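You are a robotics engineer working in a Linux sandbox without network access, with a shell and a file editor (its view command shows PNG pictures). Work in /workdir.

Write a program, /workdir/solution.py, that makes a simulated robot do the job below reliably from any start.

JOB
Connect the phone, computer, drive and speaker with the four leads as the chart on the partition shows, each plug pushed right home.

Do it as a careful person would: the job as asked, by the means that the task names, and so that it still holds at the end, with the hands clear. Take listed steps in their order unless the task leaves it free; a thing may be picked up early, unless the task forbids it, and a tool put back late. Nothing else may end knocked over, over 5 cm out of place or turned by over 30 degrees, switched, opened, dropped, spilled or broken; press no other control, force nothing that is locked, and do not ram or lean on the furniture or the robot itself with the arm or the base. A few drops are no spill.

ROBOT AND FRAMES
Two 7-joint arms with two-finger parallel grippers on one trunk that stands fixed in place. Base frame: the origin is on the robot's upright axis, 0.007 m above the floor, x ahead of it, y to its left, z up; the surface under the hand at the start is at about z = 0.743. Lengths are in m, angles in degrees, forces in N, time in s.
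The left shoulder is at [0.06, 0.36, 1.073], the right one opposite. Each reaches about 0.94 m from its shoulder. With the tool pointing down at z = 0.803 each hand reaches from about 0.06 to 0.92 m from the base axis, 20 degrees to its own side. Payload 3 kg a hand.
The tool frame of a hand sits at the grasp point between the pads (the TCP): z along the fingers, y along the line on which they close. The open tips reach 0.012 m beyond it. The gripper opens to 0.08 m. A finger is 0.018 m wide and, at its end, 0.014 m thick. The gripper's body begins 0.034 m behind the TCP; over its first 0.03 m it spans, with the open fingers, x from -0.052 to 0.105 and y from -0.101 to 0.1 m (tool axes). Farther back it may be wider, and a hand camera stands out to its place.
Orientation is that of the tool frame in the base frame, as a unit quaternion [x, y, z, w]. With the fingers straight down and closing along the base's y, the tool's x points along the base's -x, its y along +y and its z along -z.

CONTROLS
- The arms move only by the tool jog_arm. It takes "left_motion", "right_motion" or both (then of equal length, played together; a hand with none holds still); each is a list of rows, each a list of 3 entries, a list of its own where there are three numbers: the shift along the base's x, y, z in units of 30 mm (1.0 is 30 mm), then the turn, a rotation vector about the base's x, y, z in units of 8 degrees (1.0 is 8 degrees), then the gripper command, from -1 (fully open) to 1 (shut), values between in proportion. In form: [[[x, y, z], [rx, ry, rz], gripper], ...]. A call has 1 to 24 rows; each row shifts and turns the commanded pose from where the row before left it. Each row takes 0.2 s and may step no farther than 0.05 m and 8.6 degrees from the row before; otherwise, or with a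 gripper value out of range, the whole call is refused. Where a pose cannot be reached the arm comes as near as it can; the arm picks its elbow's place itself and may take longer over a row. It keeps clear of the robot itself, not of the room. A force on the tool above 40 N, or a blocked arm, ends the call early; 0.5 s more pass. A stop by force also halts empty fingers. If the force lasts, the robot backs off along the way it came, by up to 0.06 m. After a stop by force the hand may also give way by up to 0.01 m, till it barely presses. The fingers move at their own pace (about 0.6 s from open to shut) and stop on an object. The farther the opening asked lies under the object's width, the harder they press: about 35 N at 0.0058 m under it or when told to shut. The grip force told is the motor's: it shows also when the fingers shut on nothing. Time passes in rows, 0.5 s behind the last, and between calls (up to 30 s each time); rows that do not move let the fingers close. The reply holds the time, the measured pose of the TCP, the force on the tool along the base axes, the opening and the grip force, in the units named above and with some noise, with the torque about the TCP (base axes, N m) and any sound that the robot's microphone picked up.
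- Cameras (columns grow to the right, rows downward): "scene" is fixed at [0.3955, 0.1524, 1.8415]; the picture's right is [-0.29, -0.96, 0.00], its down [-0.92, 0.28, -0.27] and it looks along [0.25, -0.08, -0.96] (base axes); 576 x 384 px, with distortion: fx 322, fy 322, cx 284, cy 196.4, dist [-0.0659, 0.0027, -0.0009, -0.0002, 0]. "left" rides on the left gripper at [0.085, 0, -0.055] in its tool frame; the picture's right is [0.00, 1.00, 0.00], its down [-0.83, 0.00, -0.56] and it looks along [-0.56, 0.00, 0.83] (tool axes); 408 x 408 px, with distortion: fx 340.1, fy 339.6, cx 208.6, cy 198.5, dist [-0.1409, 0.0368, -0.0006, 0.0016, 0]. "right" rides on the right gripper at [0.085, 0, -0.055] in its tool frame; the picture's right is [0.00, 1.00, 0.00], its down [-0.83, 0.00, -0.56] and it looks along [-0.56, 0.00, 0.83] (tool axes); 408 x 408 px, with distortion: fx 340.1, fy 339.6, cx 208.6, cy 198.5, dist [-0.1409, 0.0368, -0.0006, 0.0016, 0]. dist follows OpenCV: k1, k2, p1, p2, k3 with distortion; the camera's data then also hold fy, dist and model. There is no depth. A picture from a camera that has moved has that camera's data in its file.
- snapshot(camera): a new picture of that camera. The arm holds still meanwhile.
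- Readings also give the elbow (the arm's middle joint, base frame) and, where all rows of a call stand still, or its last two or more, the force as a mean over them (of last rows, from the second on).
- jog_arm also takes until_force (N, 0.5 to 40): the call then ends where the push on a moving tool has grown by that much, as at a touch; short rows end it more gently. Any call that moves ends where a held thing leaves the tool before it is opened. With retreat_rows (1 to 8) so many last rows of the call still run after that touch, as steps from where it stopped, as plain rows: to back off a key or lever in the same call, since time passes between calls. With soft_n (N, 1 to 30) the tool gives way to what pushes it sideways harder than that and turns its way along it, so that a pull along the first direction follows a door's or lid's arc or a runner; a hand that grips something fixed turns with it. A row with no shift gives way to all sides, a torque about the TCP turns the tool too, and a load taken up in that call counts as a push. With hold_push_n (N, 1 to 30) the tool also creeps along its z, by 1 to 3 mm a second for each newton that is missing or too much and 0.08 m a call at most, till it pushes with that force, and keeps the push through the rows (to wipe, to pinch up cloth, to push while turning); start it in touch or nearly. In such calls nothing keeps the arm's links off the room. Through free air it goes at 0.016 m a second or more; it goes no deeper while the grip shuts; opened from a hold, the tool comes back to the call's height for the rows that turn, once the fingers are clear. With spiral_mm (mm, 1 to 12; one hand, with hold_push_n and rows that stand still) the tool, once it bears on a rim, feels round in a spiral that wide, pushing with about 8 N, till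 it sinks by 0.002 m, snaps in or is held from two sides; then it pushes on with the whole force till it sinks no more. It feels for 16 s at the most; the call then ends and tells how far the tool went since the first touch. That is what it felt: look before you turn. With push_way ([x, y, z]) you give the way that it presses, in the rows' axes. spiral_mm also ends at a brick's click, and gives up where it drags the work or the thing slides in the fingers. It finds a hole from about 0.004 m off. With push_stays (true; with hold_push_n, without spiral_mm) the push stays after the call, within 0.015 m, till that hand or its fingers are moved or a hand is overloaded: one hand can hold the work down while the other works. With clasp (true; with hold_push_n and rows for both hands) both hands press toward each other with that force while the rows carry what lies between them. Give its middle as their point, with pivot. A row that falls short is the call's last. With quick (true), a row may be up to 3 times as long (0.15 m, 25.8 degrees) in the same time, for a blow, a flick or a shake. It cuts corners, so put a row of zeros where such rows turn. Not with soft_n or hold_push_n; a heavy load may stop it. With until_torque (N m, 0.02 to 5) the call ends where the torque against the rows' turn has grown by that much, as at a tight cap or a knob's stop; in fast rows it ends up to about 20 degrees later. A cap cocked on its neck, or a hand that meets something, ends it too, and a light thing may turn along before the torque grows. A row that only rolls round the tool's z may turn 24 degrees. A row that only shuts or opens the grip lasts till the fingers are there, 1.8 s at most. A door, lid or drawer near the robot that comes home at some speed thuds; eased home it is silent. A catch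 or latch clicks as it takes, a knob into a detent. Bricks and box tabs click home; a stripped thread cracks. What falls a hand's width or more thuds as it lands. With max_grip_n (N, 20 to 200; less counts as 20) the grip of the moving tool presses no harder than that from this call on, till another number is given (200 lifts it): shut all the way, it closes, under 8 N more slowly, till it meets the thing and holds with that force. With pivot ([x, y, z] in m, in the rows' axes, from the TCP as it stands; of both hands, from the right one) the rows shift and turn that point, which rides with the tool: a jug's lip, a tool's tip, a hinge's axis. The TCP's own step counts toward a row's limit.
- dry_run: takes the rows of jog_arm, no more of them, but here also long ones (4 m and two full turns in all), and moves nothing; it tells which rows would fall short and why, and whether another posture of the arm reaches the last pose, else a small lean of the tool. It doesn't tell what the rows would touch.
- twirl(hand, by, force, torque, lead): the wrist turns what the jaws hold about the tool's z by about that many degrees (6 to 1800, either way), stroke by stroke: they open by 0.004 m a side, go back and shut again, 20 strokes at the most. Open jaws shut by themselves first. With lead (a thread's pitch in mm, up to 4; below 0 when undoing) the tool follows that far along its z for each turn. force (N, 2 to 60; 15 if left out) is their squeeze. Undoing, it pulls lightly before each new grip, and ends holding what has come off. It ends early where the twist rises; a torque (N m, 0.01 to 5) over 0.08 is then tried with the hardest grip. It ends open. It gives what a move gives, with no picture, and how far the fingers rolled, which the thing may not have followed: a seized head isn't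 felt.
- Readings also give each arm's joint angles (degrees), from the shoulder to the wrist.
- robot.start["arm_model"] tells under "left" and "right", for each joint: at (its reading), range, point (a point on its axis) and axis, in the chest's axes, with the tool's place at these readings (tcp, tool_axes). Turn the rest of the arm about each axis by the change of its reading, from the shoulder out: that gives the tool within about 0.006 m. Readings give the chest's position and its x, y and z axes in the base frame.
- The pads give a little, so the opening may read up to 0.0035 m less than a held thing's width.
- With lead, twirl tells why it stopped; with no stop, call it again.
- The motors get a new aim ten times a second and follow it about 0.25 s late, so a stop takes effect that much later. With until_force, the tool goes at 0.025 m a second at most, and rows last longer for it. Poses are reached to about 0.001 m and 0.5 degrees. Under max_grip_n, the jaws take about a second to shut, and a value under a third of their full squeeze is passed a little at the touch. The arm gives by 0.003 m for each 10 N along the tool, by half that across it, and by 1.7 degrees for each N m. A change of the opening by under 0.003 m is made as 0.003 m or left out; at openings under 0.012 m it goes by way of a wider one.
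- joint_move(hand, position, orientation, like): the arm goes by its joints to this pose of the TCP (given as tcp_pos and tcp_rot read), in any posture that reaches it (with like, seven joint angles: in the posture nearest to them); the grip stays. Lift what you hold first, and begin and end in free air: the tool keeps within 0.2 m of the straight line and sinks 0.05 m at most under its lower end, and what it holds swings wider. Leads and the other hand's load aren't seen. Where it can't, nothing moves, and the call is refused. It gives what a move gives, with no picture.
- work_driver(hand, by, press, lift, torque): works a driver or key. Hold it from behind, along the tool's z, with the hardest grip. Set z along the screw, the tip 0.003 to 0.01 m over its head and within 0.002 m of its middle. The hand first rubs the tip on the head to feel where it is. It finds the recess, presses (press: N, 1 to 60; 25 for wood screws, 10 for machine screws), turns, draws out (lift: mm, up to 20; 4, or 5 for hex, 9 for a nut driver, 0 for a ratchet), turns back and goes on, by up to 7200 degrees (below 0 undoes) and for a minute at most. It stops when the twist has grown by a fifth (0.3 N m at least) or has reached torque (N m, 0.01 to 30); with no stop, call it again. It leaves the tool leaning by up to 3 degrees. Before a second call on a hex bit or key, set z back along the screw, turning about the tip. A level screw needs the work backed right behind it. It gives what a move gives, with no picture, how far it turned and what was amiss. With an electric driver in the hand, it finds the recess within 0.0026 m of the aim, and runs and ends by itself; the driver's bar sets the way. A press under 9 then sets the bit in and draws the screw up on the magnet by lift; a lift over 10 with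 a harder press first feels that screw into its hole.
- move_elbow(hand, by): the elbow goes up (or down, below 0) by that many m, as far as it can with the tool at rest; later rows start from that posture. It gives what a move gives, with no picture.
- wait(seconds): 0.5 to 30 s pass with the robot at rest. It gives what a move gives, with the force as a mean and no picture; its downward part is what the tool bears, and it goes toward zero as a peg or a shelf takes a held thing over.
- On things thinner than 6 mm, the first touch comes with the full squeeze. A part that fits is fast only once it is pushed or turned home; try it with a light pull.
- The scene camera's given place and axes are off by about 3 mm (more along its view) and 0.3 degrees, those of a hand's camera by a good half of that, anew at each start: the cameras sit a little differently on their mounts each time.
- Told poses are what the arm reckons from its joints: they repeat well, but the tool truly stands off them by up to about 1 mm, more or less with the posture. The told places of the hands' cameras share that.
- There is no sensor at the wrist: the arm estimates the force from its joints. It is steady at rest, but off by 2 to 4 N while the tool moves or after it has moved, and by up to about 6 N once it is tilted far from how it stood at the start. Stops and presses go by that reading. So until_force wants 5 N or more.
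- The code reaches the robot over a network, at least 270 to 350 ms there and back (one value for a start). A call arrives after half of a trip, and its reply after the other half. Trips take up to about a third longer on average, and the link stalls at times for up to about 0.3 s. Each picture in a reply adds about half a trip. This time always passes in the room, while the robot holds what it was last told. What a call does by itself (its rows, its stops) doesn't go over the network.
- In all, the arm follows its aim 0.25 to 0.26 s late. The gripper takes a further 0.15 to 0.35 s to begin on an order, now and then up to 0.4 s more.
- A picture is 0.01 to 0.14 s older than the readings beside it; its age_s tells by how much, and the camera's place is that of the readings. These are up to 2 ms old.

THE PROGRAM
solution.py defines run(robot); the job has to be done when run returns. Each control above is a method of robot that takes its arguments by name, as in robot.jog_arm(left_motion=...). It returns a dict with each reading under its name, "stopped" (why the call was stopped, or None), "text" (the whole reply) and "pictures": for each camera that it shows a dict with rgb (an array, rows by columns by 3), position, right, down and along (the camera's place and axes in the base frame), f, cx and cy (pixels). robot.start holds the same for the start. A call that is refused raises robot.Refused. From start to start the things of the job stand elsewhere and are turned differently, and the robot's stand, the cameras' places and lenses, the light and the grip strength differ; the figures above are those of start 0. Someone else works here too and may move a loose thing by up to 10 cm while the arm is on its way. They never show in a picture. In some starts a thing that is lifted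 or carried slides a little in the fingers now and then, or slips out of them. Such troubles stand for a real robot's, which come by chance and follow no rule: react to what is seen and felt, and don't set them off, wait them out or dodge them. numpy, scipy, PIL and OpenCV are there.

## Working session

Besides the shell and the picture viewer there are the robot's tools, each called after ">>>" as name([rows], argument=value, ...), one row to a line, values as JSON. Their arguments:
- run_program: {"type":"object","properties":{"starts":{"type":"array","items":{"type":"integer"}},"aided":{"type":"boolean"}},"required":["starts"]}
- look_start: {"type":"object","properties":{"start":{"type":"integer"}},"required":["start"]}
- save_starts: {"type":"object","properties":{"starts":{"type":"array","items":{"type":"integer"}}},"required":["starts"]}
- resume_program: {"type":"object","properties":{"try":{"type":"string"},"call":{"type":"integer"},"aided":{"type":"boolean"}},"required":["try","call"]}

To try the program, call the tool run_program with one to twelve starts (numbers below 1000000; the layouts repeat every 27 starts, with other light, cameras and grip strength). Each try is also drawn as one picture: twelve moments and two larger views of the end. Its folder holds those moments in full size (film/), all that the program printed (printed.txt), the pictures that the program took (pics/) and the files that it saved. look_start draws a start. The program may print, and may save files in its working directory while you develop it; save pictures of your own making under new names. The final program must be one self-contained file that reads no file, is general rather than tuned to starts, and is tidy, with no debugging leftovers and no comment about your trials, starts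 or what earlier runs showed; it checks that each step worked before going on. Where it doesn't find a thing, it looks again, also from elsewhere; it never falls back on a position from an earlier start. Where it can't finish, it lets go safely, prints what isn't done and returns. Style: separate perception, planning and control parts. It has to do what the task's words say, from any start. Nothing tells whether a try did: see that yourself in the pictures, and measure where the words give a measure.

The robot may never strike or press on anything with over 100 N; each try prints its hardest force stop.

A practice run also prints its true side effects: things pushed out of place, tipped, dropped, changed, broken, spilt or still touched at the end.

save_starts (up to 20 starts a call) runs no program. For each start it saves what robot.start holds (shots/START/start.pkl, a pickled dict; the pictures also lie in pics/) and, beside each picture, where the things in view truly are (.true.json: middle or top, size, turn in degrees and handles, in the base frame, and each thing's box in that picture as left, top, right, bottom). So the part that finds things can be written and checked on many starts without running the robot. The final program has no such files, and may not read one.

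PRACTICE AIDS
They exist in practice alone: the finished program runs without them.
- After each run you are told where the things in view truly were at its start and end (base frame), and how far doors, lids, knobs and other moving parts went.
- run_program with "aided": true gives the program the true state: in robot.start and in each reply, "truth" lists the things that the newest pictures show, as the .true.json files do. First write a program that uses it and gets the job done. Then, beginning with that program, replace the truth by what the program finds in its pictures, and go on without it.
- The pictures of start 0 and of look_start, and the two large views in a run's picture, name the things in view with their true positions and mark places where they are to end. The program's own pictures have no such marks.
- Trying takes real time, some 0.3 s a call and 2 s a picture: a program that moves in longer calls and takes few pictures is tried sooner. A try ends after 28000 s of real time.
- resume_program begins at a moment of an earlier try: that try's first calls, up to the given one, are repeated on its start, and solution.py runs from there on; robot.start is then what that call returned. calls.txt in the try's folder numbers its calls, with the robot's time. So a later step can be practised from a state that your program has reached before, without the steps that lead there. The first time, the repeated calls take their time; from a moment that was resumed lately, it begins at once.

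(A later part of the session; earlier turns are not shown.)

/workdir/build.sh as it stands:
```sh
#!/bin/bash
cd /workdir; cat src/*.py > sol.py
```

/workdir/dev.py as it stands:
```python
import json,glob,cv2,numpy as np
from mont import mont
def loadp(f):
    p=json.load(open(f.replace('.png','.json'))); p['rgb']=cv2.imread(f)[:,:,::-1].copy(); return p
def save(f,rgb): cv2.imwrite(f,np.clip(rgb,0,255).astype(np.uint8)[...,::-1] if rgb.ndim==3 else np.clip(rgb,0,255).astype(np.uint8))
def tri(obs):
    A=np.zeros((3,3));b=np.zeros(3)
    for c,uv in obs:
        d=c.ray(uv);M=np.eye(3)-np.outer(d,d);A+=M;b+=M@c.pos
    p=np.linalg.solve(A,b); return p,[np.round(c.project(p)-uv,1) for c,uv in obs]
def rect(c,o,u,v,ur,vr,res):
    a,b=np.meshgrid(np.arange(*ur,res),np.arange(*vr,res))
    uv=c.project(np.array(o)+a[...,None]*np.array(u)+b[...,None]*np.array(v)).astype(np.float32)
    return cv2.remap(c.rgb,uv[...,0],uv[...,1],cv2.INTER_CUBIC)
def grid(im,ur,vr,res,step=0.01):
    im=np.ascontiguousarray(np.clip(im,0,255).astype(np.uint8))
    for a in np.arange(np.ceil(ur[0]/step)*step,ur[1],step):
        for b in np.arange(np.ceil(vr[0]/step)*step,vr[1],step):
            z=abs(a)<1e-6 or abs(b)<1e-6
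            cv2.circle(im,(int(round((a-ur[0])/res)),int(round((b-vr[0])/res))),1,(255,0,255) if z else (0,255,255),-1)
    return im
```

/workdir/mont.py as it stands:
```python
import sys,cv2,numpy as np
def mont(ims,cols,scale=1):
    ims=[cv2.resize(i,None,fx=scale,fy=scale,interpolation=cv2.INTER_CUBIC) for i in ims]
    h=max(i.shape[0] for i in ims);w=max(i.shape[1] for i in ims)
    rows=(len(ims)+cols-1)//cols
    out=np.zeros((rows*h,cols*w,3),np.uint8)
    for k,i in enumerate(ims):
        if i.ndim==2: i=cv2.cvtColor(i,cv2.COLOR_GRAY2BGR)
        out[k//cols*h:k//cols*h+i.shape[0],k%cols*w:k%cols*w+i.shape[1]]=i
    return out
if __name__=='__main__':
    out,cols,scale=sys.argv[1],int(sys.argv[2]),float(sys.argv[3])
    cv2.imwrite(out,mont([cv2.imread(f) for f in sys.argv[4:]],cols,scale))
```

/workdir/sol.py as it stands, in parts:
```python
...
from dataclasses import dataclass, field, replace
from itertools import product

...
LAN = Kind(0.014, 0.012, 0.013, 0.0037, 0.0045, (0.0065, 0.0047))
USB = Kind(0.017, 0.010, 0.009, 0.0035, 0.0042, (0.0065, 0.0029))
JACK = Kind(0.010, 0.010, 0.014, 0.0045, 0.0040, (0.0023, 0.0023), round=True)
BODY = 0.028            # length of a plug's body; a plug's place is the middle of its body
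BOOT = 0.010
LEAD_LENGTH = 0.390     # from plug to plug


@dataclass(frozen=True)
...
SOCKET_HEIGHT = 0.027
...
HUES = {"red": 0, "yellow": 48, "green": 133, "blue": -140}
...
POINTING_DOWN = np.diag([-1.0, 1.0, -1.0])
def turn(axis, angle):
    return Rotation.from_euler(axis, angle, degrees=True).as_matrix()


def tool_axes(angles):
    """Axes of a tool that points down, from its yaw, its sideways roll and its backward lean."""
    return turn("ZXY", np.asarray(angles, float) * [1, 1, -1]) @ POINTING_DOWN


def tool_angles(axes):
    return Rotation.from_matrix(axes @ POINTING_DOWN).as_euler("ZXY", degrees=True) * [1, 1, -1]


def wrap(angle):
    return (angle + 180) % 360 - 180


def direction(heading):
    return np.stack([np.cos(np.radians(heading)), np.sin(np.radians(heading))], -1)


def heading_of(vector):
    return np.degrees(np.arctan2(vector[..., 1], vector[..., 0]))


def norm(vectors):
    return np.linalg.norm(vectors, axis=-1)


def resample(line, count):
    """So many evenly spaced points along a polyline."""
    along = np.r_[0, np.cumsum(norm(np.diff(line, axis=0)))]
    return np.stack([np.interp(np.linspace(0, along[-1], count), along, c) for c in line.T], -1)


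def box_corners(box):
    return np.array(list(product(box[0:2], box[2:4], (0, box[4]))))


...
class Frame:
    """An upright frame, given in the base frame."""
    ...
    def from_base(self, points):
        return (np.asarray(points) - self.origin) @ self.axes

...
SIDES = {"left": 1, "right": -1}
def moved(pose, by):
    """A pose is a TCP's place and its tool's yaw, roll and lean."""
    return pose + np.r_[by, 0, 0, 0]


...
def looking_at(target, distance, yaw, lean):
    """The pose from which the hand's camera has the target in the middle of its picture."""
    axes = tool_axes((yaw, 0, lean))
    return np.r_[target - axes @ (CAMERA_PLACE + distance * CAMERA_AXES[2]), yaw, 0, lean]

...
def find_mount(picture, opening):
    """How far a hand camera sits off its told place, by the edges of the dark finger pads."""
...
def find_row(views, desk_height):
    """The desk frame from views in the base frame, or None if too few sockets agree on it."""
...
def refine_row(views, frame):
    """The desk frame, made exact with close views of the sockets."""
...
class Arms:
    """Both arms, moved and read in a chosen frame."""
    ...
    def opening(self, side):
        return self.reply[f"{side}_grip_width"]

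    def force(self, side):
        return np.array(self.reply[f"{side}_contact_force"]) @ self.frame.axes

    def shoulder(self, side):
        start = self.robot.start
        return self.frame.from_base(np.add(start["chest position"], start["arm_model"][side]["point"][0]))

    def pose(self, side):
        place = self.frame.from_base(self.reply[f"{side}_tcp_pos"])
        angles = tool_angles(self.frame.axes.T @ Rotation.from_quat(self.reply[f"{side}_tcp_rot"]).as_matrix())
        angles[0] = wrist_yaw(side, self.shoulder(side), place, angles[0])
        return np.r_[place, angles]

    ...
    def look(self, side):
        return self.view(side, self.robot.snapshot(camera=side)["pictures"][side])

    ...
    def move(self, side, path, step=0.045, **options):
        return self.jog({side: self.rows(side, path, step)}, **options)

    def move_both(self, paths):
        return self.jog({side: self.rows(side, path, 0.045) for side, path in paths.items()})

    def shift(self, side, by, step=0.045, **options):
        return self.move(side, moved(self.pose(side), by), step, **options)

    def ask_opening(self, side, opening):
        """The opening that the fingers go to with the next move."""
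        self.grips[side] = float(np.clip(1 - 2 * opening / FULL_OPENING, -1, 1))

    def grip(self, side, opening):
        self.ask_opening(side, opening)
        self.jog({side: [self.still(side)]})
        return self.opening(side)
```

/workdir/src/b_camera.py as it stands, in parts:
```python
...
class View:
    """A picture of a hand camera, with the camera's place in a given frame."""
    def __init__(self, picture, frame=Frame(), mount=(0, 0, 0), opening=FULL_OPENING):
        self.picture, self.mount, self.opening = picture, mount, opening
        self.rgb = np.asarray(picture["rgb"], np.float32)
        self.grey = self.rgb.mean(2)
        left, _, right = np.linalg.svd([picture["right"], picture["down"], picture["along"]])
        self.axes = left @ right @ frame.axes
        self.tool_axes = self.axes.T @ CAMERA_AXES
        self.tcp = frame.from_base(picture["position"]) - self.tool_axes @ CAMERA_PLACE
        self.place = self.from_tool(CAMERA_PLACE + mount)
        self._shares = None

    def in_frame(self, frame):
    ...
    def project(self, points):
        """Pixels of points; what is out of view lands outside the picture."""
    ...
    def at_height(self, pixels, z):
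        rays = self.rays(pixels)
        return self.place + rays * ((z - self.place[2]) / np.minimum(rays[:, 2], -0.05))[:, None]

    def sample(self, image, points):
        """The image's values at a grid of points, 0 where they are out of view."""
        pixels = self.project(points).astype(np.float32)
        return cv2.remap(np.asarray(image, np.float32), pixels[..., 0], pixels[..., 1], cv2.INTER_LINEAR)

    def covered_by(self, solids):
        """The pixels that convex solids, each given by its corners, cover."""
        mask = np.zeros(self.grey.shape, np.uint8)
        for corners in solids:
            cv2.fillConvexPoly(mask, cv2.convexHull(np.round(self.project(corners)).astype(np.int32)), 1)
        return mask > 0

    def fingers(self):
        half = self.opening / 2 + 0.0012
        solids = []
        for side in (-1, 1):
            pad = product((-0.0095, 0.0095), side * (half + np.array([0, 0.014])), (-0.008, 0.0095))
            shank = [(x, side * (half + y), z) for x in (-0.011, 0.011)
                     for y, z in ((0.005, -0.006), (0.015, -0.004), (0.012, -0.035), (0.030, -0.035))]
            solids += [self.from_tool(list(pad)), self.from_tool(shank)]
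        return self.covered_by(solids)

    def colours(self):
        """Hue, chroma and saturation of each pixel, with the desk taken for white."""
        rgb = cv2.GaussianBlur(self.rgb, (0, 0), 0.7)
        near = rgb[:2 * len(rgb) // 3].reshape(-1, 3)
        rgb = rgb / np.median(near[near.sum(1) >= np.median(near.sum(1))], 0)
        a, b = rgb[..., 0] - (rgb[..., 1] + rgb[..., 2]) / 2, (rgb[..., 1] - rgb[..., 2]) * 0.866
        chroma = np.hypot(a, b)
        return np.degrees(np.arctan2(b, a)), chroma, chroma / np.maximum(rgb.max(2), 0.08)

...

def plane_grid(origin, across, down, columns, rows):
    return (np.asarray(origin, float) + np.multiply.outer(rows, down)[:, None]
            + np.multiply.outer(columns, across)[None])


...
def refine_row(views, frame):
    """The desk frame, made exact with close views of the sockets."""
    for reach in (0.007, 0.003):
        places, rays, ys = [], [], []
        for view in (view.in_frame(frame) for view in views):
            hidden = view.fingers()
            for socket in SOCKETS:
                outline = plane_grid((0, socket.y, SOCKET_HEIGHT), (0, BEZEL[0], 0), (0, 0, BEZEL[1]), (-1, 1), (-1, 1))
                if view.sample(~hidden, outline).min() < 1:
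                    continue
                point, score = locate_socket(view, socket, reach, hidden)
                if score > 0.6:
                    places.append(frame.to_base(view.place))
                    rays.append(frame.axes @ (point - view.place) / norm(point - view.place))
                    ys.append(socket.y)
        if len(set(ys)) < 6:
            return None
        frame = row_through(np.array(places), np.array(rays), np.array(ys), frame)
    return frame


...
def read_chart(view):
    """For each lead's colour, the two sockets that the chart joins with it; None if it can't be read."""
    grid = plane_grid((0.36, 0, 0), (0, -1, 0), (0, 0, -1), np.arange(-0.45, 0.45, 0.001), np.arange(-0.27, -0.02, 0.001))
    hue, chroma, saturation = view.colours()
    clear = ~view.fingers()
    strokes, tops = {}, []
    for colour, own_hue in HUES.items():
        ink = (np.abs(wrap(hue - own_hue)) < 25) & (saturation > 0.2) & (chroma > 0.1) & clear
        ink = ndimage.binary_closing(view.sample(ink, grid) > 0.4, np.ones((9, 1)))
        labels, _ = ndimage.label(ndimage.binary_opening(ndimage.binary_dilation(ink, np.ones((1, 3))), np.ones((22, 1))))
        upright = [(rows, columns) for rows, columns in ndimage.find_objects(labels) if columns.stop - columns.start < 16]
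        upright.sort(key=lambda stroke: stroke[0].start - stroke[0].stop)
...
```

View /workdir/tmp/m.png

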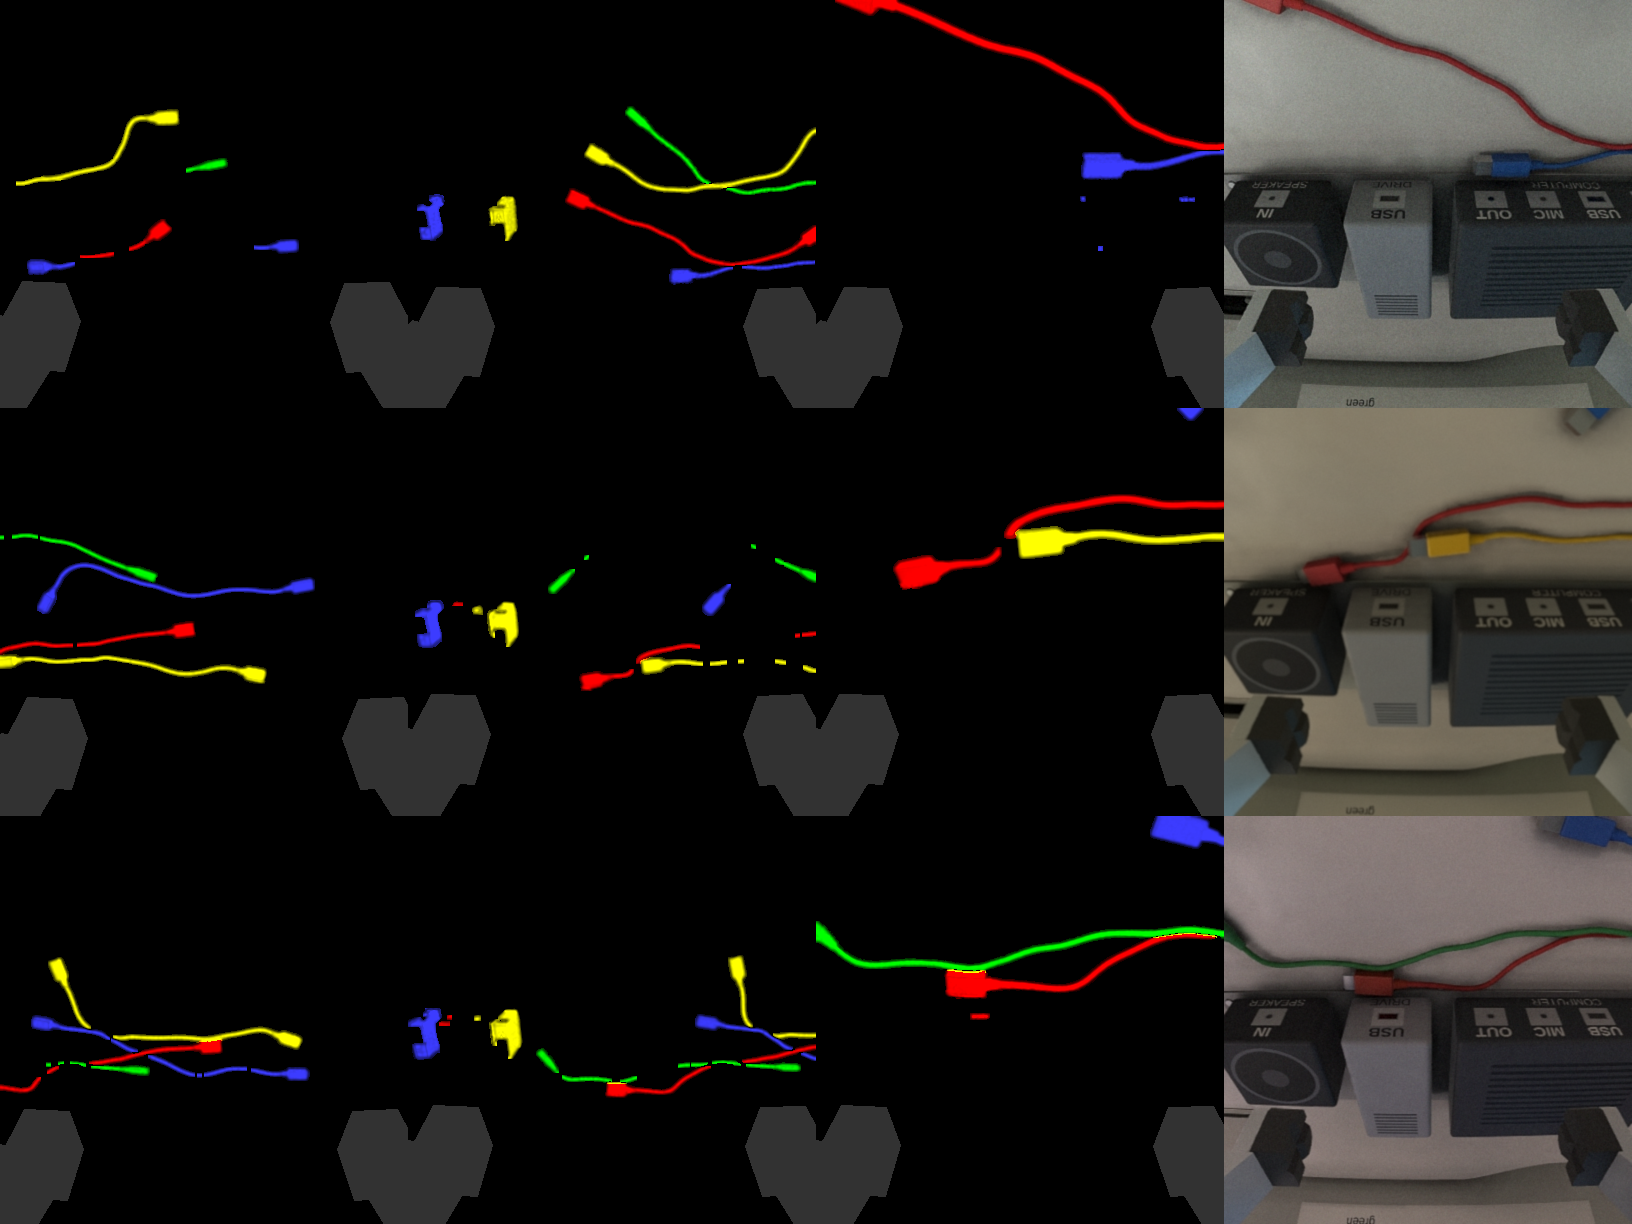

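```bash
cd /workdir && python3 - <<'E'
s=open('src/b_camera.py').read()
a=s.index("    def colours(self):"); b=s.index("def plane_grid")
s=s[:a]+'''    @cached_property
    def colours(self):
        """Hue, chroma and saturation of each pixel, with the desk taken for white."""
        rgb = cv2.GaussianBlur(self.rgb, (0, 0), 0.7)
        near = rgb[:2 * len(rgb) // 3].reshape(-1, 3)
        rgb = rgb / np.median(near[near.sum(1) >= np.median(near.sum(1))], 0)
        a, b = rgb[..., 0] - (rgb[..., 1] + rgb[..., 2]) / 2, (rgb[..., 1] - rgb[..., 2]) * 0.866
        chroma = np.hypot(a, b)
        return np.degrees(np.arctan2(b, a)), chroma, chroma / np.maximum(rgb.max(2), 0.08)

    def strength(self, colour):
        """How strongly each pixel shows that colour."""
        hue, chroma, _ = self.colours
        return chroma * (np.abs(wrap(hue - HUES[colour])) < 30)

    @cached_property
    def shares(self):
        """For each lead's colour, how much of each pixel it fills."""
        hue, chroma, saturation = self.colours
        near = np.ones((5, 5), np.uint8)
        shares = {}
        for colour, own_hue in HUES.items():
            strength = self.strength(colour)
            purity = (strength > 0) * saturation / (0.45 if colour == "green" else 0.62)
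            core = (np.abs(wrap(hue - own_hue)) < 22) & (purity > 0.55) & (chroma > 0.05)
            share = np.maximum(strength / (cv2.dilate(strength, near) + 1e-6), 2.5 * purity - 1.3)
            shares[colour] = np.clip(share, 0, 1) * cv2.dilate(core.astype(np.uint8), near)
        return shares

    def shown(self, colour, behind=()):
        """The pixels at which neither the fingers, another lead nor those solids could hide that colour."""
        others = sum(share for other, share in self.shares.items() if other != colour) > 0.4
        return ~(ndimage.binary_dilation(others) | self.fingers | self.covered_by(behind))


'''+s[b:]
s=s.replace("        self._shares = None\n","").replace("    def fingers(self):","    @cached_property\n    def fingers(self):").replace("fingers()","fingers").replace("view.colours()","view.colours")
open('src/b_camera.py','w').write(s)
s=open('src/a_parts.py').read()
s=s.replace("from itertools import product","from functools import cached_property\nfrom itertools import combinations, product")
s=s.replace('''def tool_axes(angles):
    """Axes of a tool that points down, from its yaw, its sideways roll and its backward lean."""
    return turn("ZXY", np.asarray(angles, float) * [1, 1, -1]) @ POINTING_DOWN


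def tool_angles(axes):
    return Rotation.from_matrix(axes @ POINTING_DOWN).as_euler("ZXY", degrees=True) * [1, 1, -1]
''','''def axes_of(angles):
    """Axes from a yaw, a sideways roll (left side up) and a backward lean (front up)."""
    return turn("ZXY", np.asarray(angles, float) * [1, 1, -1])


def angles_of(axes):
    return Rotation.from_matrix(axes).as_euler("ZXY", degrees=True) * [1, 1, -1]


def tool_axes(angles):
    return axes_of(angles) @ POINTING_DOWN


def tool_angles(axes):
    return angles_of(axes @ POINTING_DOWN)
''')
s+='''

@dataclass(eq=False)
class Plug:
    colour: str
    kind: Kind
    pose: np.ndarray            # the middle of its body, and its yaw, roll and lean; its x is its nose
    socket: Socket = None       # the one that it sits in

    def points(self, local):
        return self.pose[:3] + np.asarray(local) @ axes_of(self.pose[3:]).T

    @classmethod
    def seated(cls, colour, socket):
        return cls(colour, socket.kind, np.array([-BODY / 2, socket.y, SOCKET_HEIGHT, 0, 0, 0]), socket)


@dataclass(eq=False)
class Lead:
    plugs: list
    line: np.ndarray            # evenly spaced points from the first plug to the second
'''
open('src/a_parts.py','w').write(s)
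E
cat > src/c_leads.py <<'E'


# ---- the plugs and leads -------------------------------------------------------------

def find_cartridges(views):
    """Boxes round the ink cartridges and their holder, found by the magenta one; none if it isn't seen."""
    for view in views:
        hue, chroma, saturation = view.colours
        labels, count = ndimage.label(ndimage.binary_closing(
            (np.abs(wrap(hue + 45)) < 25) & (saturation > 0.35) & (chroma > 0.08), np.ones((7, 7))))
        sizes = np.bincount(labels.ravel())[1:]
        if count and sizes.max() > 100:
            points = view.at_height(np.argwhere(labels == 1 + sizes.argmax())[:, ::-1], 0.042)
            x, y, _ = np.percentile(points, (2, 98), axis=0).mean(0)
            return np.array([[x - 0.030, x + 0.030, y - 0.048, y + 0.083, 0.065],
                             [x - 0.038, x + 0.038, y - 0.061, y + 0.096, 0.020]])
    return np.zeros((0, 5))


def plug_solids(kind):
    """Corners of a plug's body, its boot and the start of its cable, and of the space where that goes on."""
    ring = direction(np.arange(0, 360, 30))

    def solid(*sections):
        return np.concatenate([np.c_[np.full(len(section), x), section] for x, section in sections])

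    if kind.round:
        body = solid((BODY / 2, ring * kind.width / 2), (-BODY / 2, ring * kind.width / 2))
    else:
        half = np.array([BODY, kind.width, kind.height]) / 2 - 0.0007 * (1 - np.eye(3))
        body = (np.array(list(product((-1, 1), repeat=3)))[:, None] * half).reshape(-1, 3)
    end, cable = -BODY / 2 - BOOT, ring * kind.cable / 2
    return (body, solid((-BODY / 2, ring * kind.boot), (end, 1.2 * cable)), solid((end, cable), (end - 0.005, cable)),
            solid((end - 0.010, ring * 0.005), (end - 0.030, ring * 0.020)))


def outline_distance(view, plug, solids, pixels):
    """How many pixels these lie outside the plug's outline."""
    distance = np.inf
    for solid in solids:
        corners = view.project(plug.points(solid))
        hull = corners[cv2.convexHull(corners.astype(np.float32), returnPoints=False)[:, 0]]
        outward = (np.roll(hull, -1, 0) - hull)[:, ::-1] * [1, -1]
        outward /= norm(outward)[:, None] + 1e-9
        distance = np.minimum(distance, (pixels @ outward.T - (hull * outward).sum(1)).max(1))
    return distance


def fit_plug(views, plug, spread, behind=()):
    """The plug moved so that its outline fits the views, and the overlap reached (0 to 1).

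    spread tells how far it may be off along and about its own axes, in the order of a pose.
    """
    *solids, tail = plug_solids(plug.kind)
    spread = np.asarray(spread, float)
    free = np.flatnonzero(spread)

    def posed(x):
        change = np.zeros(6)
        change[free] = x[1:] * spread[free]
        angles = angles_of(axes_of(plug.pose[3:]) @ axes_of(change[3:]))
        return replace(plug, pose=np.r_[plug.points(change[:3]), angles])

    def cover(x):
        moved_plug = posed(x)
        distance = np.concatenate([outline_distance(v, moved_plug, solids, p) for v, p in zip(views, pixels)])
        return 0.5 - 0.5 * np.tanh((distance - 0.3 - 0.3 * x[0]) / blur)

    shown = [view.shown(plug.colour, behind) for view in views]
    x = np.zeros(len(free) + 1)
    for blur in (2.5, 1.3):
        pixels, seen, area = [], [], 0
        for view, mask in zip(views, shown):
            inside = view.covered_by([posed(x).points(solid) for solid in solids])
            margin = 3 + 0.004 * view.picture["f"] / norm(plug.pose[:3] - view.place)
            near = cv2.distanceTransform((~inside).astype(np.uint8), cv2.DIST_L2, 3) < margin
            near &= mask & ~view.covered_by([posed(x).points(tail)])
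            pixels.append(np.argwhere(near)[:, ::-1].astype(float))
            seen.append(view.shares[plug.colour][near])
            area += cv2.contourArea(cv2.convexHull(view.project(posed(x).points(solids[0])).astype(np.float32)))
        seen = np.concatenate(seen)
        if seen.sum() <= 0.3 * area:
            return plug, 0.0
        x = least_squares(lambda x: np.r_[cover(x) - seen, x], x, method="lm", xtol=1e-3, ftol=1e-4).x
    model = cover(x)
    return posed(x), float(np.minimum(model, seen).sum() / max(np.maximum(model, seen).sum(), 0.9 * area))


def find_plugs(view, colour, kind, around=None, behind=()):
    """(overlap, plug) for all that looks like a plug of that colour on the desk, or around a given place."""
    if around is None:
        xs, ys, z = np.arange(DESK[0], 0.005, 0.002), np.arange(DESK[2], DESK[3], 0.002), kind.height / 2
    else:
        xs, ys, z = around[0] + np.arange(-0.03, 0.03, 0.002), around[1] + np.arange(-0.03, 0.03, 0.002), around[2]
    grid = plane_grid((0, 0, z), (1, 0, 0), (0, 1, 0), xs, ys)
    share = view.shares[colour] * view.shown(colour, behind)
    thickness = ndimage.gaussian_filter(view.sample(share, grid), 2.5)
    peaks = np.argwhere((thickness == ndimage.maximum_filter(thickness, 11)) & (thickness > 0.4))
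    side = kind.width / 2 + 0.007
    marks = np.array([(x, y * kind.width, 1) for x in np.linspace(-0.011, 0.011, 5) for y in (-0.35, 0, 0.35)]
                     + [(x, 0, 1.5) for x in (-0.018, -0.022, -0.026)] + [(x, 0, -1.5) for x in (0.019, 0.023, 0.027)]
                     + [(x, y, -0.7) for x in np.linspace(-0.011, 0.011, 5) for y in (-side, side)])
    poses = np.array([(x, y, 0, yaw, 0, 0) for x in np.arange(-4, 5) * 0.002 for y in np.arange(-4, 5) * 0.002
                      for yaw in range(-180, 180, 10)])
    offsets = poses[:, None, :3] + (marks * [1, 1, 0]) @ axes_of(poses[:, 3:]).transpose(0, 2, 1)
    found = []
    for row, column in sorted(peaks, key=lambda peak: -thickness[tuple(peak)])[:4]:
        best = np.argmax(view.sample(share, grid[row, column] + offsets) @ marks[:, 2])
        plug = Plug(colour, kind, moved(poses[best], grid[row, column]))
        plug, overlap = fit_plug([view], plug, (0.006, 0.006, 0, 25, 0, 0), behind)
        if overlap > 0.6:
            found.append((overlap, plug))
    return found


def trace_lead(views, plugs, behind):
    """The line of the cable between two plugs, and what share of it can be seen."""
    colour, step = plugs[0].colour, 0.002
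    grid = plane_grid((0, 0, 0.002), (0, 1, 0), (1, 0, 0), np.arange(DESK[2], DESK[3], step), np.arange(DESK[0], 0, step))
    for plug in plugs:
        sag = np.clip(norm(grid[..., :2] - plug.pose[:2]) / 0.16, 0, 1)
        grid[..., 2] = np.maximum(grid[..., 2], plug.pose[2] * (0.5 + 0.5 * np.cos(np.pi * sag)))
    own, others = np.zeros((2, *grid.shape[:2]))
    for view in views:
        hidden = view.fingers | view.covered_by(behind)
        own = np.maximum(own, view.sample(view.strength(colour) * ~hidden, grid))
        others = np.maximum(others, view.sample((view.colours[1] > 0.08) | hidden, grid))
    own = np.clip(own / (0.15 if colour == "green" else 0.30), 0, 1)
    cost = (1 / (0.02 + 0.05 * others + own ** 2)).ravel()
    nodes = np.arange(own.size).reshape(own.shape)
    first, second = (np.concatenate([part.ravel() for part in parts]) for parts in (
        (nodes[1:], nodes[:, 1:], nodes[1:, 1:], nodes[1:, :-1]),
        (nodes[:-1], nodes[:, :-1], nodes[:-1, :-1], nodes[:-1, 1:])))
    points = grid.reshape(-1, 3)
    weights = (cost[first] + cost[second]) * norm(points[first] - points[second])
    start, end = (np.argmin(norm(points[:, :2] - plug.points([-0.03, 0, 0])[:2])) for plug in plugs)
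    _, before = dijkstra(coo_matrix((weights, (first, second)), (own.size, own.size)).tocsr(), directed=False,
                         indices=end, return_predecessors=True)
    path = [start]
    while path[-1] != end:
        path.append(before[path[-1]])
    line = resample(np.vstack([plugs[0].pose[:3], points[path], plugs[1].pose[:3]]), 160)
    line[4:-4] = ndimage.gaussian_filter1d(line, 2, axis=0, mode="nearest")[4:-4]
    return resample(line, LINE_POINTS), float(np.mean(cost[path] < 15))


def seated_plug(views, colour, socket):
    """The plug that sits in that socket, or None."""
    view = min(views, key=lambda view: abs(view.place[1] - socket.y))
    expected = Plug.seated(colour, socket)
    plug, overlap = fit_plug([view], expected, (0.004, 0.003, 0, 8, 0, 0))
    off = np.abs(plug.pose - expected.pose)
    return expected if overlap > 0.55 and np.all(off[:4] < (0.006, 0.004, 1, 12)) else None


def find_lead(views, colour, kind, seated, behind):
    """The lead of that colour, of which the seated plugs are known, or None if it isn't made out."""
    loose = []
    found = [sighting for view in views for sighting in find_plugs(view, colour, kind, behind=behind)]
    for overlap, plug in sorted(found, key=lambda sighting: -sighting[0]):
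        if all(norm(plug.pose[:2] - other.pose[:2]) > 0.025 for other in seated + [p for _, p in loose]):
            loose.append((overlap, plug))
    best, best_score = None, 0.3
    for choice in combinations(loose[:4], 2 - len(seated)):
        plugs = seated + [plug for _, plug in choice]
        line, seen = trace_lead(views, plugs, behind)
        misfit = abs(norm(np.diff(line, axis=0)).sum() / LEAD_LENGTH - 1)
        score = min(overlap for overlap, _ in choice) + seen - 1 - 1.5 * misfit if choice else 1
        if score > best_score:
            best, best_score = Lead(plugs, line), score
    return best
E
python3 - <<'E'
s=open('/workdir/src/a_parts.py').read()
s=s.replace("HUES =","DESK = (-0.46, 0.0, -0.36, 0.468)               # the free part of the desk: x from, x to, y from, y to\n\nHUES =")
s=s.replace("LEAD_LENGTH = 0.390     # from plug to plug\n","LEAD_LENGTH = 0.390     # from plug to plug\nLINE_POINTS = 97\n")
open('/workdir/src/a_parts.py','w').write(s)
E
./build.sh; cat > t_lead.py <<'E'
import pickle,time,sys
from sol import *
from dev import save,mont,loadp
np.set_printoptions(suppress=True,precision=1,linewidth=200)
K={'red':USB,'yellow':LAN,'blue':LAN,'green':JACK};OFF={'red':-.0005,'yellow':.0015,'blue':.0015,'green':.002}
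ims=[]
for s in (0,1,8,9):
    d=pickle.load(open(f'runs/010_start{s}/data.pkl','rb'));D=d['D'];F=Frame(*d['frame']);t0=time.time()
    V=[View(D['low'+k][0],F,d['mounts'][k]) for k in SIDES]; T=D['lowleft'][1]+D['lowright'][1]
    ink=find_cartridges(V); beh=[box_corners(b) for b in ink]
    print(s,ink[0]*1000,sorted({tuple((F.from_base(t['centre'])[:2]*1000).round().tolist()) for t in T if 'ink' in t['name']}))
    im=[cv2.resize(v.rgb.astype(np.uint8),None,fx=2,fy=2) for v in V]
    for c in K:
        print('  ',c,[round(o,2) for v in V for o,_ in find_plugs(v,c,K[c],behind=beh)],end=' ')
        L=find_lead(V,c,K[c],[],beh)
        if not L: print('none');continue
        for p in L.plugs:
            t=min([t for t in T if t['name']==c+' plug'],key=lambda t:norm(F.from_base(t['centre'])-p.pose[:3]))
            print((p.points([OFF[c],0,0])-F.from_base(t['centre']))*1000,round(wrap(p.pose[3]-t['yaw']-90+F.yaw),1),end=' ')
        print(round(norm(np.diff(L.line,axis=0)).sum(),3))
        for v,i in zip(V,im):
            cv2.polylines(i,[(v.project(L.line)*2+1).astype(np.int32)],False,(255,255,255))
            for b in beh: cv2.polylines(i,[cv2.convexHull((v.project(b)*2+1).astype(np.int32))],True,(255,0,255))
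    ims+=[i[150:650] for i in im]; print(time.time()-t0)
save('tmp/m.png',mont(ims[2:],2,1))
E
python3 t_lead.py
```

```text
0 [-151.8  -91.8 -345.5 -214.5   65. ] [(-115.0, -263.0), (-112.0, -297.0), (-112.0, -229.0)]
   red [0.87, 0.85, 0.89] [-2.  -5.2 -0.3] -0.4 [-1.7 -0.7 -0.3] 0.7 0.381
   yellow [0.86, 0.87, 0.86] [-1.1  0.9 -0.3] 1.2 [ 0.4 -0.9 -0.3] -2.1 0.384
   blue [0.87, 0.85] [ 0.4 -0.5 -0.3] 0.4 [-2.2 -2.2 -0.3] -0.7 0.388
   green [0.86, 0.86, 0.71] [-0.9 -1.6 -0.3] -0.1 [-0.1 -1.1 -0.3] -0.2 0.386
4.080320358276367
1 [-149.9  -89.9 -346.4 -215.4   65. ] [(-116.0, -262.0), (-113.0, -297.0), (-113.0, -228.0)]
   red [0.85, 0.69, 0.84, 0.87] [ 1.4 -2.1  0.2] 0.1 [ 0.5 -3.6  0.2] -1.0 0.383
   yellow [0.86, 0.86] [ 1.7 -1.6  0.2] 1.2 [-0.7 -2.4  0.2] -2.4 0.379
   blue [0.83, 0.82, 0.68, 0.87] [ 2.4 -1.7  0.2] -0.2 [ 0.1 -2.7  0.2] -0.8 0.386
   green [0.82, 0.86, 0.63] [ 2.2 -1.7  0.2] -0.1 [-0.4 -2.3  0.2] -0.6 0.384
4.195782423019409
8 [-152.   -92.  -347.3 -216.3   65. ] [(-118.0, -262.0), (-114.0, -297.0), (-114.0, -227.0)]
   red [0.87, 0.85] [ 1.2 -2.5  1. ] -0.7 [ 2.7 -0.9 -1. ] 1.9 0.382
   yellow [0.88, 0.86, 0.85] [ 0.9 -2.8  0. ] -3.5 [ 2.2 -1.5 -2. ] 3.0 0.384
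   blue [0.86, 0.84, 0.83] [ 0.6 -1.6  0. ] -0.2 [ 0.2 -1.1  0. ] -1.5 0.385
   green [0.86, 0.78, 0.83] [-0.2 -2.8  0. ] 0.1 [-0.9 -0.9  0. ] -0.6 0.383
3.8865103721618652
9 [-149.4  -89.4 -350.4 -219.4   65. ] [(-117.0, -261.0), (-114.0, -299.0), (-114.0, -224.0)]
   red [0.88, 0.88] [-0.1 -1.3  0.1] 3.7 [ 0.6 -1.3  1.1] 1.5 0.383
   yellow [0.85, 0.87, 0.87] [ 1.1 -1.7  0.1] -1.8 [ 1.6 -1.6  0.1] 1.3 0.383
   blue [0.85, 0.83, 0.84] [ 0.9 -1.7  0.1] 0.1 [ 1.  -1.3  0.1] -0.8 0.386
   green [0.82, 0.85, 0.84] [ 0.1 -3.5  0.1] 1.6 [ 2.6 -1.8  0.1] 0.5 0.38
3.91896653175354
```

View /workdir/tmp/m.png

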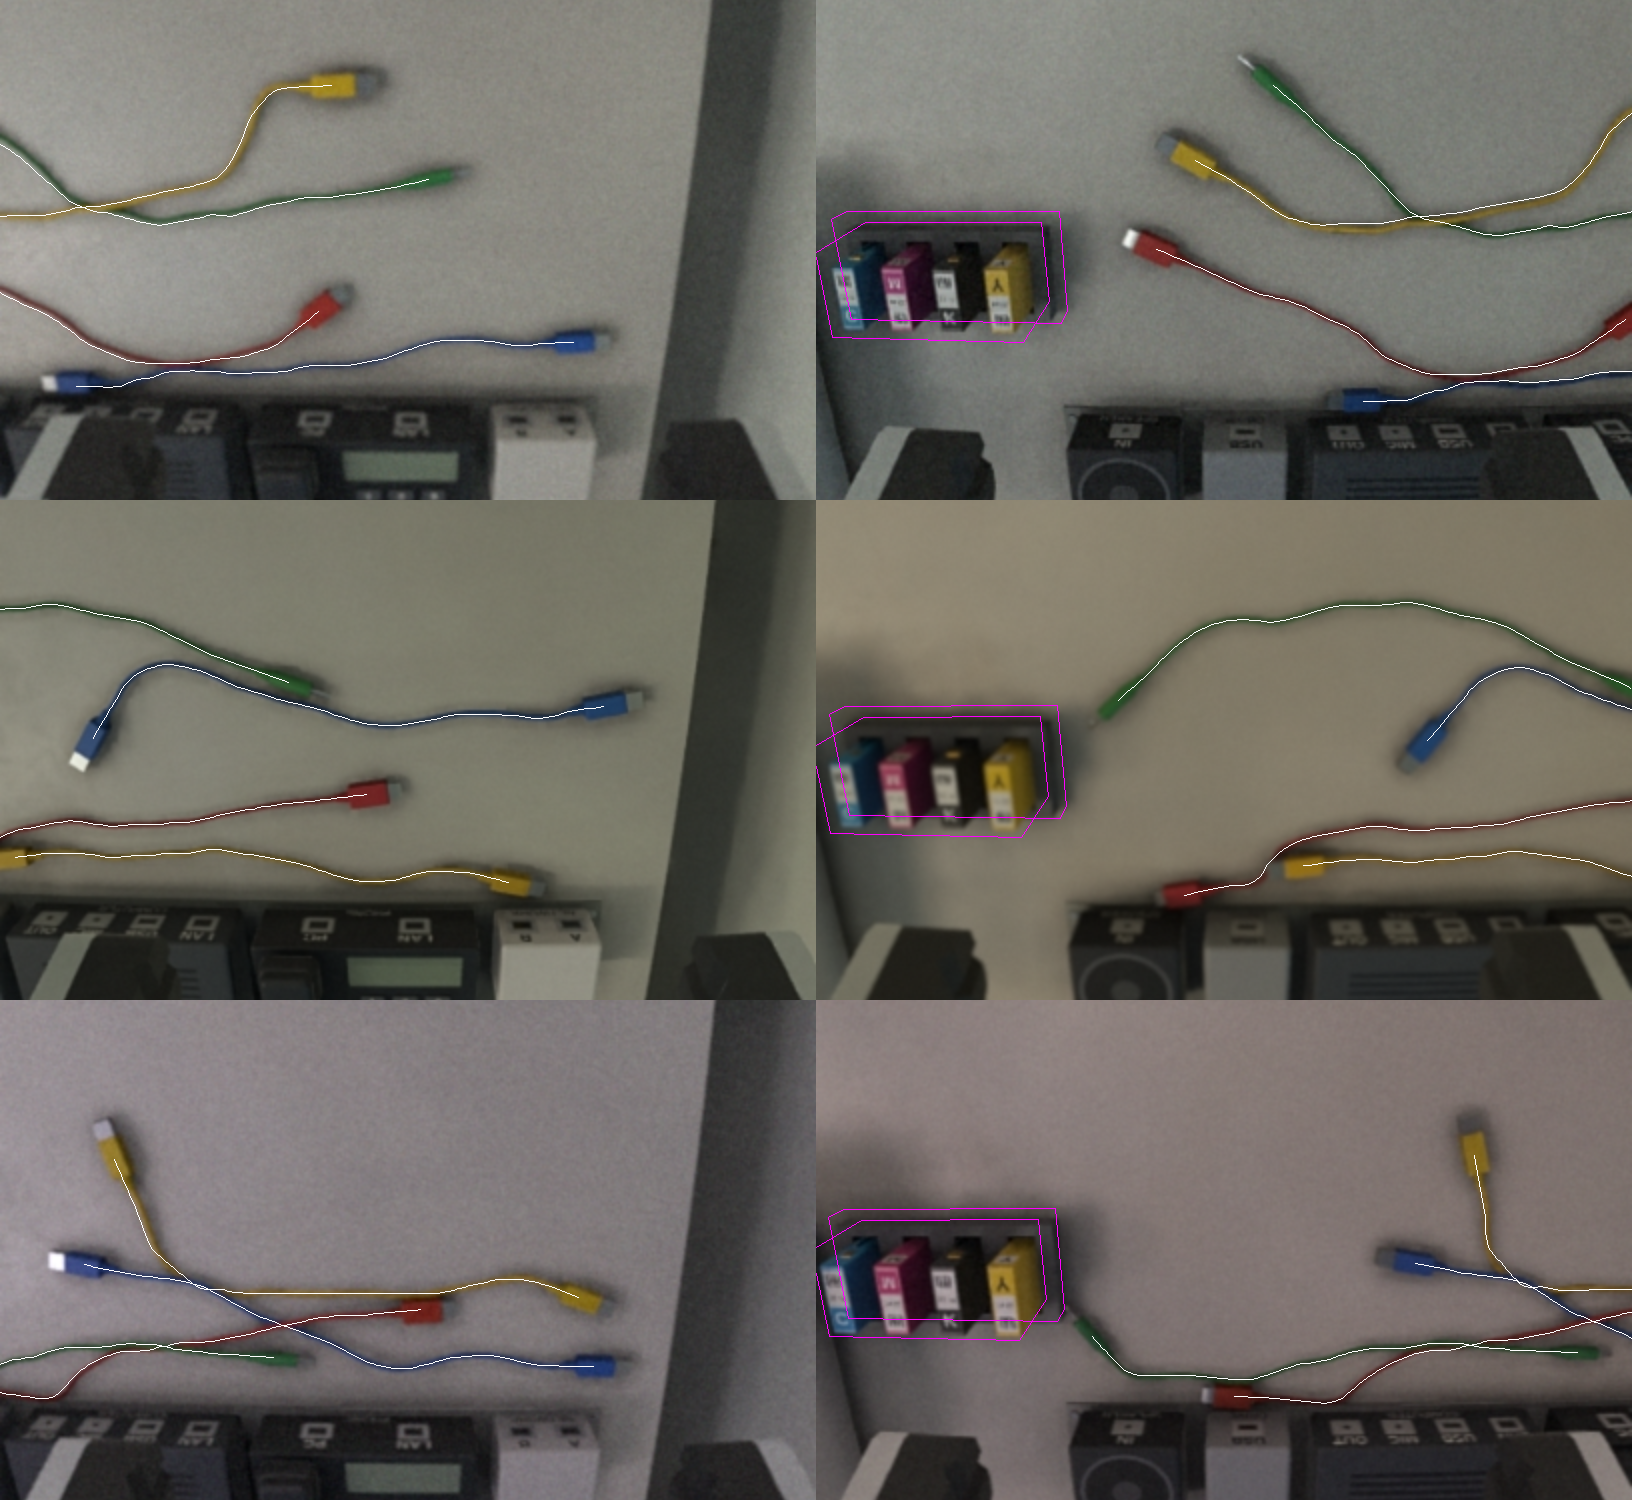

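```bash
cd /workdir && sed -i 's/LEAD_LENGTH = 0.390/LEAD_LENGTH = 0.385/' src/a_parts.py && sed -i 's/\[x - 0.030, x + 0.030, y - 0.048, y + 0.083, 0.065\]/[x - 0.024, x + 0.038, y - 0.048, y + 0.086, 0.065]/; s/\[x - 0.038, x + 0.038, y - 0.061, y + 0.096, 0.020\]/[x - 0.030, x + 0.044, y - 0.059, y + 0.095, 0.020]/' src/c_leads.py && ./build.sh && python3 - <<'E'
import pickle,json
from sol import *
np.set_printoptions(suppress=True,precision=2,linewidth=200)
K={'red':USB,'yellow':LAN,'blue':LAN,'green':JACK};OFF={'red':-.0005,'yellow':.0015,'blue':.0015,'green':.002}
rows=[]
for s in list(range(29))+[31,54]:
    d=pickle.load(open(f'shots/{s}/start.pkl','rb'))
    for k in SIDES:
        m=find_mount(d['pictures'][k],.08); v=View(d['pictures'][k],mount=m); v0=View(d['pictures'][k]); E=[]
        for t in json.load(open(f'shots/{s}/pics/000_{k}.true.json'))['things']:
            if 'plug' not in t['name']: continue
            c=t['name'].split()[0]; p=Plug(c,K[c],np.r_[t['centre'],t['yaw']+90,0,0]); p.pose[:3]=p.points([-OFF[c],0,0])
            q,o=fit_plug([v],p,(.006,.006,0,20,0,0))
            if o>.8: E.append(np.r_[v.project(q.pose[:3])-v.project(p.pose[:3]),v.project(q.pose[:3])-v0.project(p.pose[:3])])
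        if E: rows.append(np.r_[np.mean(E,0),m*1000])
r=np.array(rows);print(len(r),r.mean(0),r.std(0))
E
```

```text
62 [-0.35  0.28 -0.37  0.29  0.01  0.04 -0.02] [0.69 0.92 1.15 1.37 1.23 1.03 1.85]
```

```bash
cd /workdir && cat > exp/head.py <<'E'

import pickle
np.set_printoptions(suppress=True,precision=1,linewidth=200)
KK={'red':USB,'yellow':LAN,'blue':LAN,'green':JACK}
def mm(p): return np.asarray(p)*([1000]*3+[1]*3)[:len(p)]
def setup(robot):
    A=Arms(robot)
    A.frame=find_row([A.view(s,robot.start['pictures'][s]) for s in SIDES],0.75)
    A.move_both({'left':looking_at((0,.29,.027),.24,0,8),'right':looking_at((0,-.04,.027),.24,0,8)})
    A.frame=refine_row([A.look(s) for s in SIDES],A.frame)
    A.park={s:np.r_[A.shoulder(s)+[0.30,0,0.05],0,0,0] for s in SIDES}
    return A
def surv(A):
    A.ask_opening('left',.08);A.ask_opening('right',.08)
    A.move_both({'left':looking_at((-.11,.28,0),.47,0,-15),'right':looking_at((-.11,-.08,0),.47,0,-15)})
    V=[A.look(s) for s in SIDES]; beh=[box_corners(b) for b in find_cartridges(V)]
    return {c:find_lead(V,c,KK[c],[],beh) for c in KK}
def touch(A,s,p,up=.02,down=.012,tag=''):
    p=np.array(p,float)
    hi=max(A.pose(s)[2],p[2]+up); a=A.pose(s); a[2]=hi; b=p.copy(); b[2]=hi
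    A.move(s,[a,b,moved(p,(0,0,up))]); ok=A.move(s,moved(p,(0,0,-down)),.002,until_force=6)
    print(tag,mm(A.pose(s)),'free' if ok else 'touch',A.force(s),A.opening(s))
E
cat > exp/s2.py <<'E'
def run(robot):
    A=setup(robot); L=surv(A); A.move('right',A.park['right']); s='left'; H=[L]
    A.ask_opening(s,.02)
    for r,l in [(0,0),(7,0),(15,0),(25,0),(-15,0),(0,10),(0,25),(0,-15),(10,10)]:
        touch(A,s,[-.14,.39,.014+abs(r)*.0003,0,r,l],up=.012,tag='desk')
    A.shift(s,(0,0,.1))
    for v in (.375,.285,.08,-.07,-.158):
        touch(A,s,[-.085,v,.02,90 if v>.2 else -90,0,0],up=.025,down=.004,tag='body'); A.shift(s,(0,0,.07))
    p=min(L['blue'].plugs,key=lambda p:p.pose[1]); print(mm(p.pose))
    A.ask_opening(s,0)
    touch(A,s,[min(p.pose[0],-.016),p.pose[1],.026,0,0,0],tag='plug'); A.look(s)
    A.shift(s,(-.07,0,0),.005,hold_push_n=4); print(mm(A.pose(s)),A.force(s),A.reply['stopped']); A.look(s)
    A.shift(s,(0,0,.08)); L=surv(A); H.append(L)
    print(mm(min(L['blue'].plugs,key=lambda p:p.pose[1]).pose))
    A.move('right',A.park['right'])
    for c,i,roll,by in (('yellow',48,7,(-.16,0,0)),('green',30,0,(-.08,0,0))):
        l=L[c].line; h=heading_of(l[i+2]-l[i-2]); h=-(-h%180)
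        A.ask_opening(s,.016); touch(A,s,[l[i,0],l[i,1],.014,h,roll,0],tag='cable'); A.shift(s,(0,0,.0003))
        print(A.grip(s,0)); A.shift(s,(0,0,.015)); print(A.shift(s,by,.01,until_force=10),A.opening(s)); A.look(s)
        A.shift(s,(0,0,-.012)); A.grip(s,.016); A.shift(s,(0,0,.08)); L=surv(A); H.append(L); A.move('right',A.park['right'])
    pickle.dump([{c:l and l.line for c,l in L.items()} for L in H],open('data.pkl','wb'))
E
cat sol.py exp/head.py exp/s2.py > solution.py
```

```text
(no output)
```

>>> run_program(starts=[1], aided=true)

```text
start 1: the program ran to its end; ended at 193 s after 80 calls; force stops 0; side effects: none; picture: runs/011_start1/film.png
truly, at the start (base frame, m): yellow lead middle [0.517, 0.052, 0.746]; yellow plug middle [0.464, 0.218, 0.748], turned 0.0 degrees; yellow plug middle [0.484, -0.121, 0.748], turned 146.0 degrees; green lead middle [0.525, 0.091, 0.744]; green plug middle [0.529, 0.277, 0.747], turned 9.0 degrees; green plug middle [0.437, -0.068, 0.747], turned 136.0 degrees; blue lead middle [0.665, 0.183, 0.745]; blue plug middle [0.656, 0.376, 0.748], turned 1.0 degrees; blue plug middle [0.673, -0.009, 0.748], turned 178.0 degrees; red lead middle [0.625, 0.02, 0.744]; red plug middle [0.621, 0.192, 0.747], turned 37.0 degrees; red plug middle [0.546, -0.15, 0.747], turned 152.0 degrees; ink cartridge middle [0.56, -0.246, 0.773], turned -93.0 degrees; ink cartridge middle [0.556, -0.28, 0.773], turned 87.0 degrees; ink cartridge middle [0.556, -0.315, 0.773], turned -93.0 degrees; cartridge holder middle [0.556, -0.297, 0.75], turned -93.0 degrees
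truly, at the end (base frame, m): yellow lead middle [0.4, 0.067, 0.747]; yellow plug middle [0.44, 0.225, 0.748], turned -70.0 degrees; yellow plug middle [0.464, -0.104, 0.75], turned -145.0 degrees; green lead middle [0.495, 0.099, 0.744]; green plug middle [0.494, 0.288, 0.747], turned -3.0 degrees; green plug middle [0.438, -0.072, 0.747], turned 136.0 degrees; blue lead middle [0.655, 0.183, 0.746]; blue plug middle [0.656, 0.375, 0.748], turned 2.0 degrees; blue plug middle [0.634, -0.008, 0.748], turned 169.0 degrees; red lead middle [0.616, 0.019, 0.744]; red plug middle [0.621, 0.202, 0.747], turned 22.0 degrees; red plug middle [0.545, -0.155, 0.747], turned 147.0 degrees; ink cartridge middle [0.552, -0.349, 0.773], turned 87.0 degrees; ink cartridge middle [0.556, -0.315, 0.773], turned -93.0 degrees; ink cartridge middle [0.556, -0.28, 0.773], turned 87.0 degrees; ink cartridge middle [0.56, -0.246, 0.773], turned -93.0 degrees
desk [-140.   389.9   12.1   -0.1   -0.1    0.1] touch [-0.9 -1.1  2.9] 0.0198
desk [-140.8  390.1   14.7   -0.1    6.9    0. ] touch [-0.2 -2.3  0.8] 0.0198
desk [-140.2  389.    17.7   -0.    15.3    0. ] touch [-0.9 -2.1  2.5] 0.0198
desk [-140.7  390.5   21.     0.1   25.    -0.1] touch [-1.  -1.8  1.5] 0.0198
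desk [-140.5  390.5   17.8   -0.1  -15.2    0.2] touch [-0.6 -0.7  0.7] 0.0198
desk [-140.3  389.1   13.1   -0.     0.2    9.9] touch [-1.3  0.2  1.4] 0.0198
desk [-140.4  390.3   14.6   -0.    -0.3   25.2] touch [-0.8 -1.2  0.4] 0.0198
desk [-139.6  390.2   14.     0.2    0.   -15.3] touch [-1.3 -3.   1.6] 0.0198
desk [-140.3  389.9   17.1    0.3    9.9   10. ] touch [-0.9 -2.1  2. ] 0.0198
body [-84.  374.7  16.6  89.8  -0.6   0.1] free [-0.5 -1.   3.4] 0.0198
body [-84.3 284.8  19.7  90.   -0.4  -0.1] touch [-3.9 -0.6  1.8] 0.0198
body [-84.3  80.5  16.4 -90.1   0.5   0.1] free [-1.8 -1.2  3.8] 0.0198
body [-83.9 -70.1  17.2 -89.9   0.1   0.1] free [-0.8 -1.1  2. ] 0.0198
body [ -83.3 -158.6   16.8  -89.9    0.3    0.2] free [ 0.4 -0.9  1.7] 0.0198
[-12.2  15.1   6.  -88.4   0.   -0. ]
plug [-15.2  14.3  24.2  -0.2   0.1   0.3] touch [-1.5 -0.8  0.6] 0.0
[-85.8  15.   22.4  -0.2   0.1   0.5] [-0.4 -1.4  0.9] None
[-51.8  14.6   6.  -99.3   0.   -0. ]
cable [-159.5   69.8   14.8  -79.8    7.2    0.2] touch [-0.8 -1.6  2.2] 0.0165
0.0031
True 0.0029
cable [-159.7  170.1   11.8  -75.2   -0.1   -0.2] touch [-1.6 -0.7  0.6] 0.0158
0.0026
True 0.0026
```

```bash
cd /workdir; d=$(ls -d runs/*_start1 | tail -1); python3 mont.py tmp/m.png 4 1 $(ls $d/pics/*.png | tail -12)
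```

```text
(no output)
```

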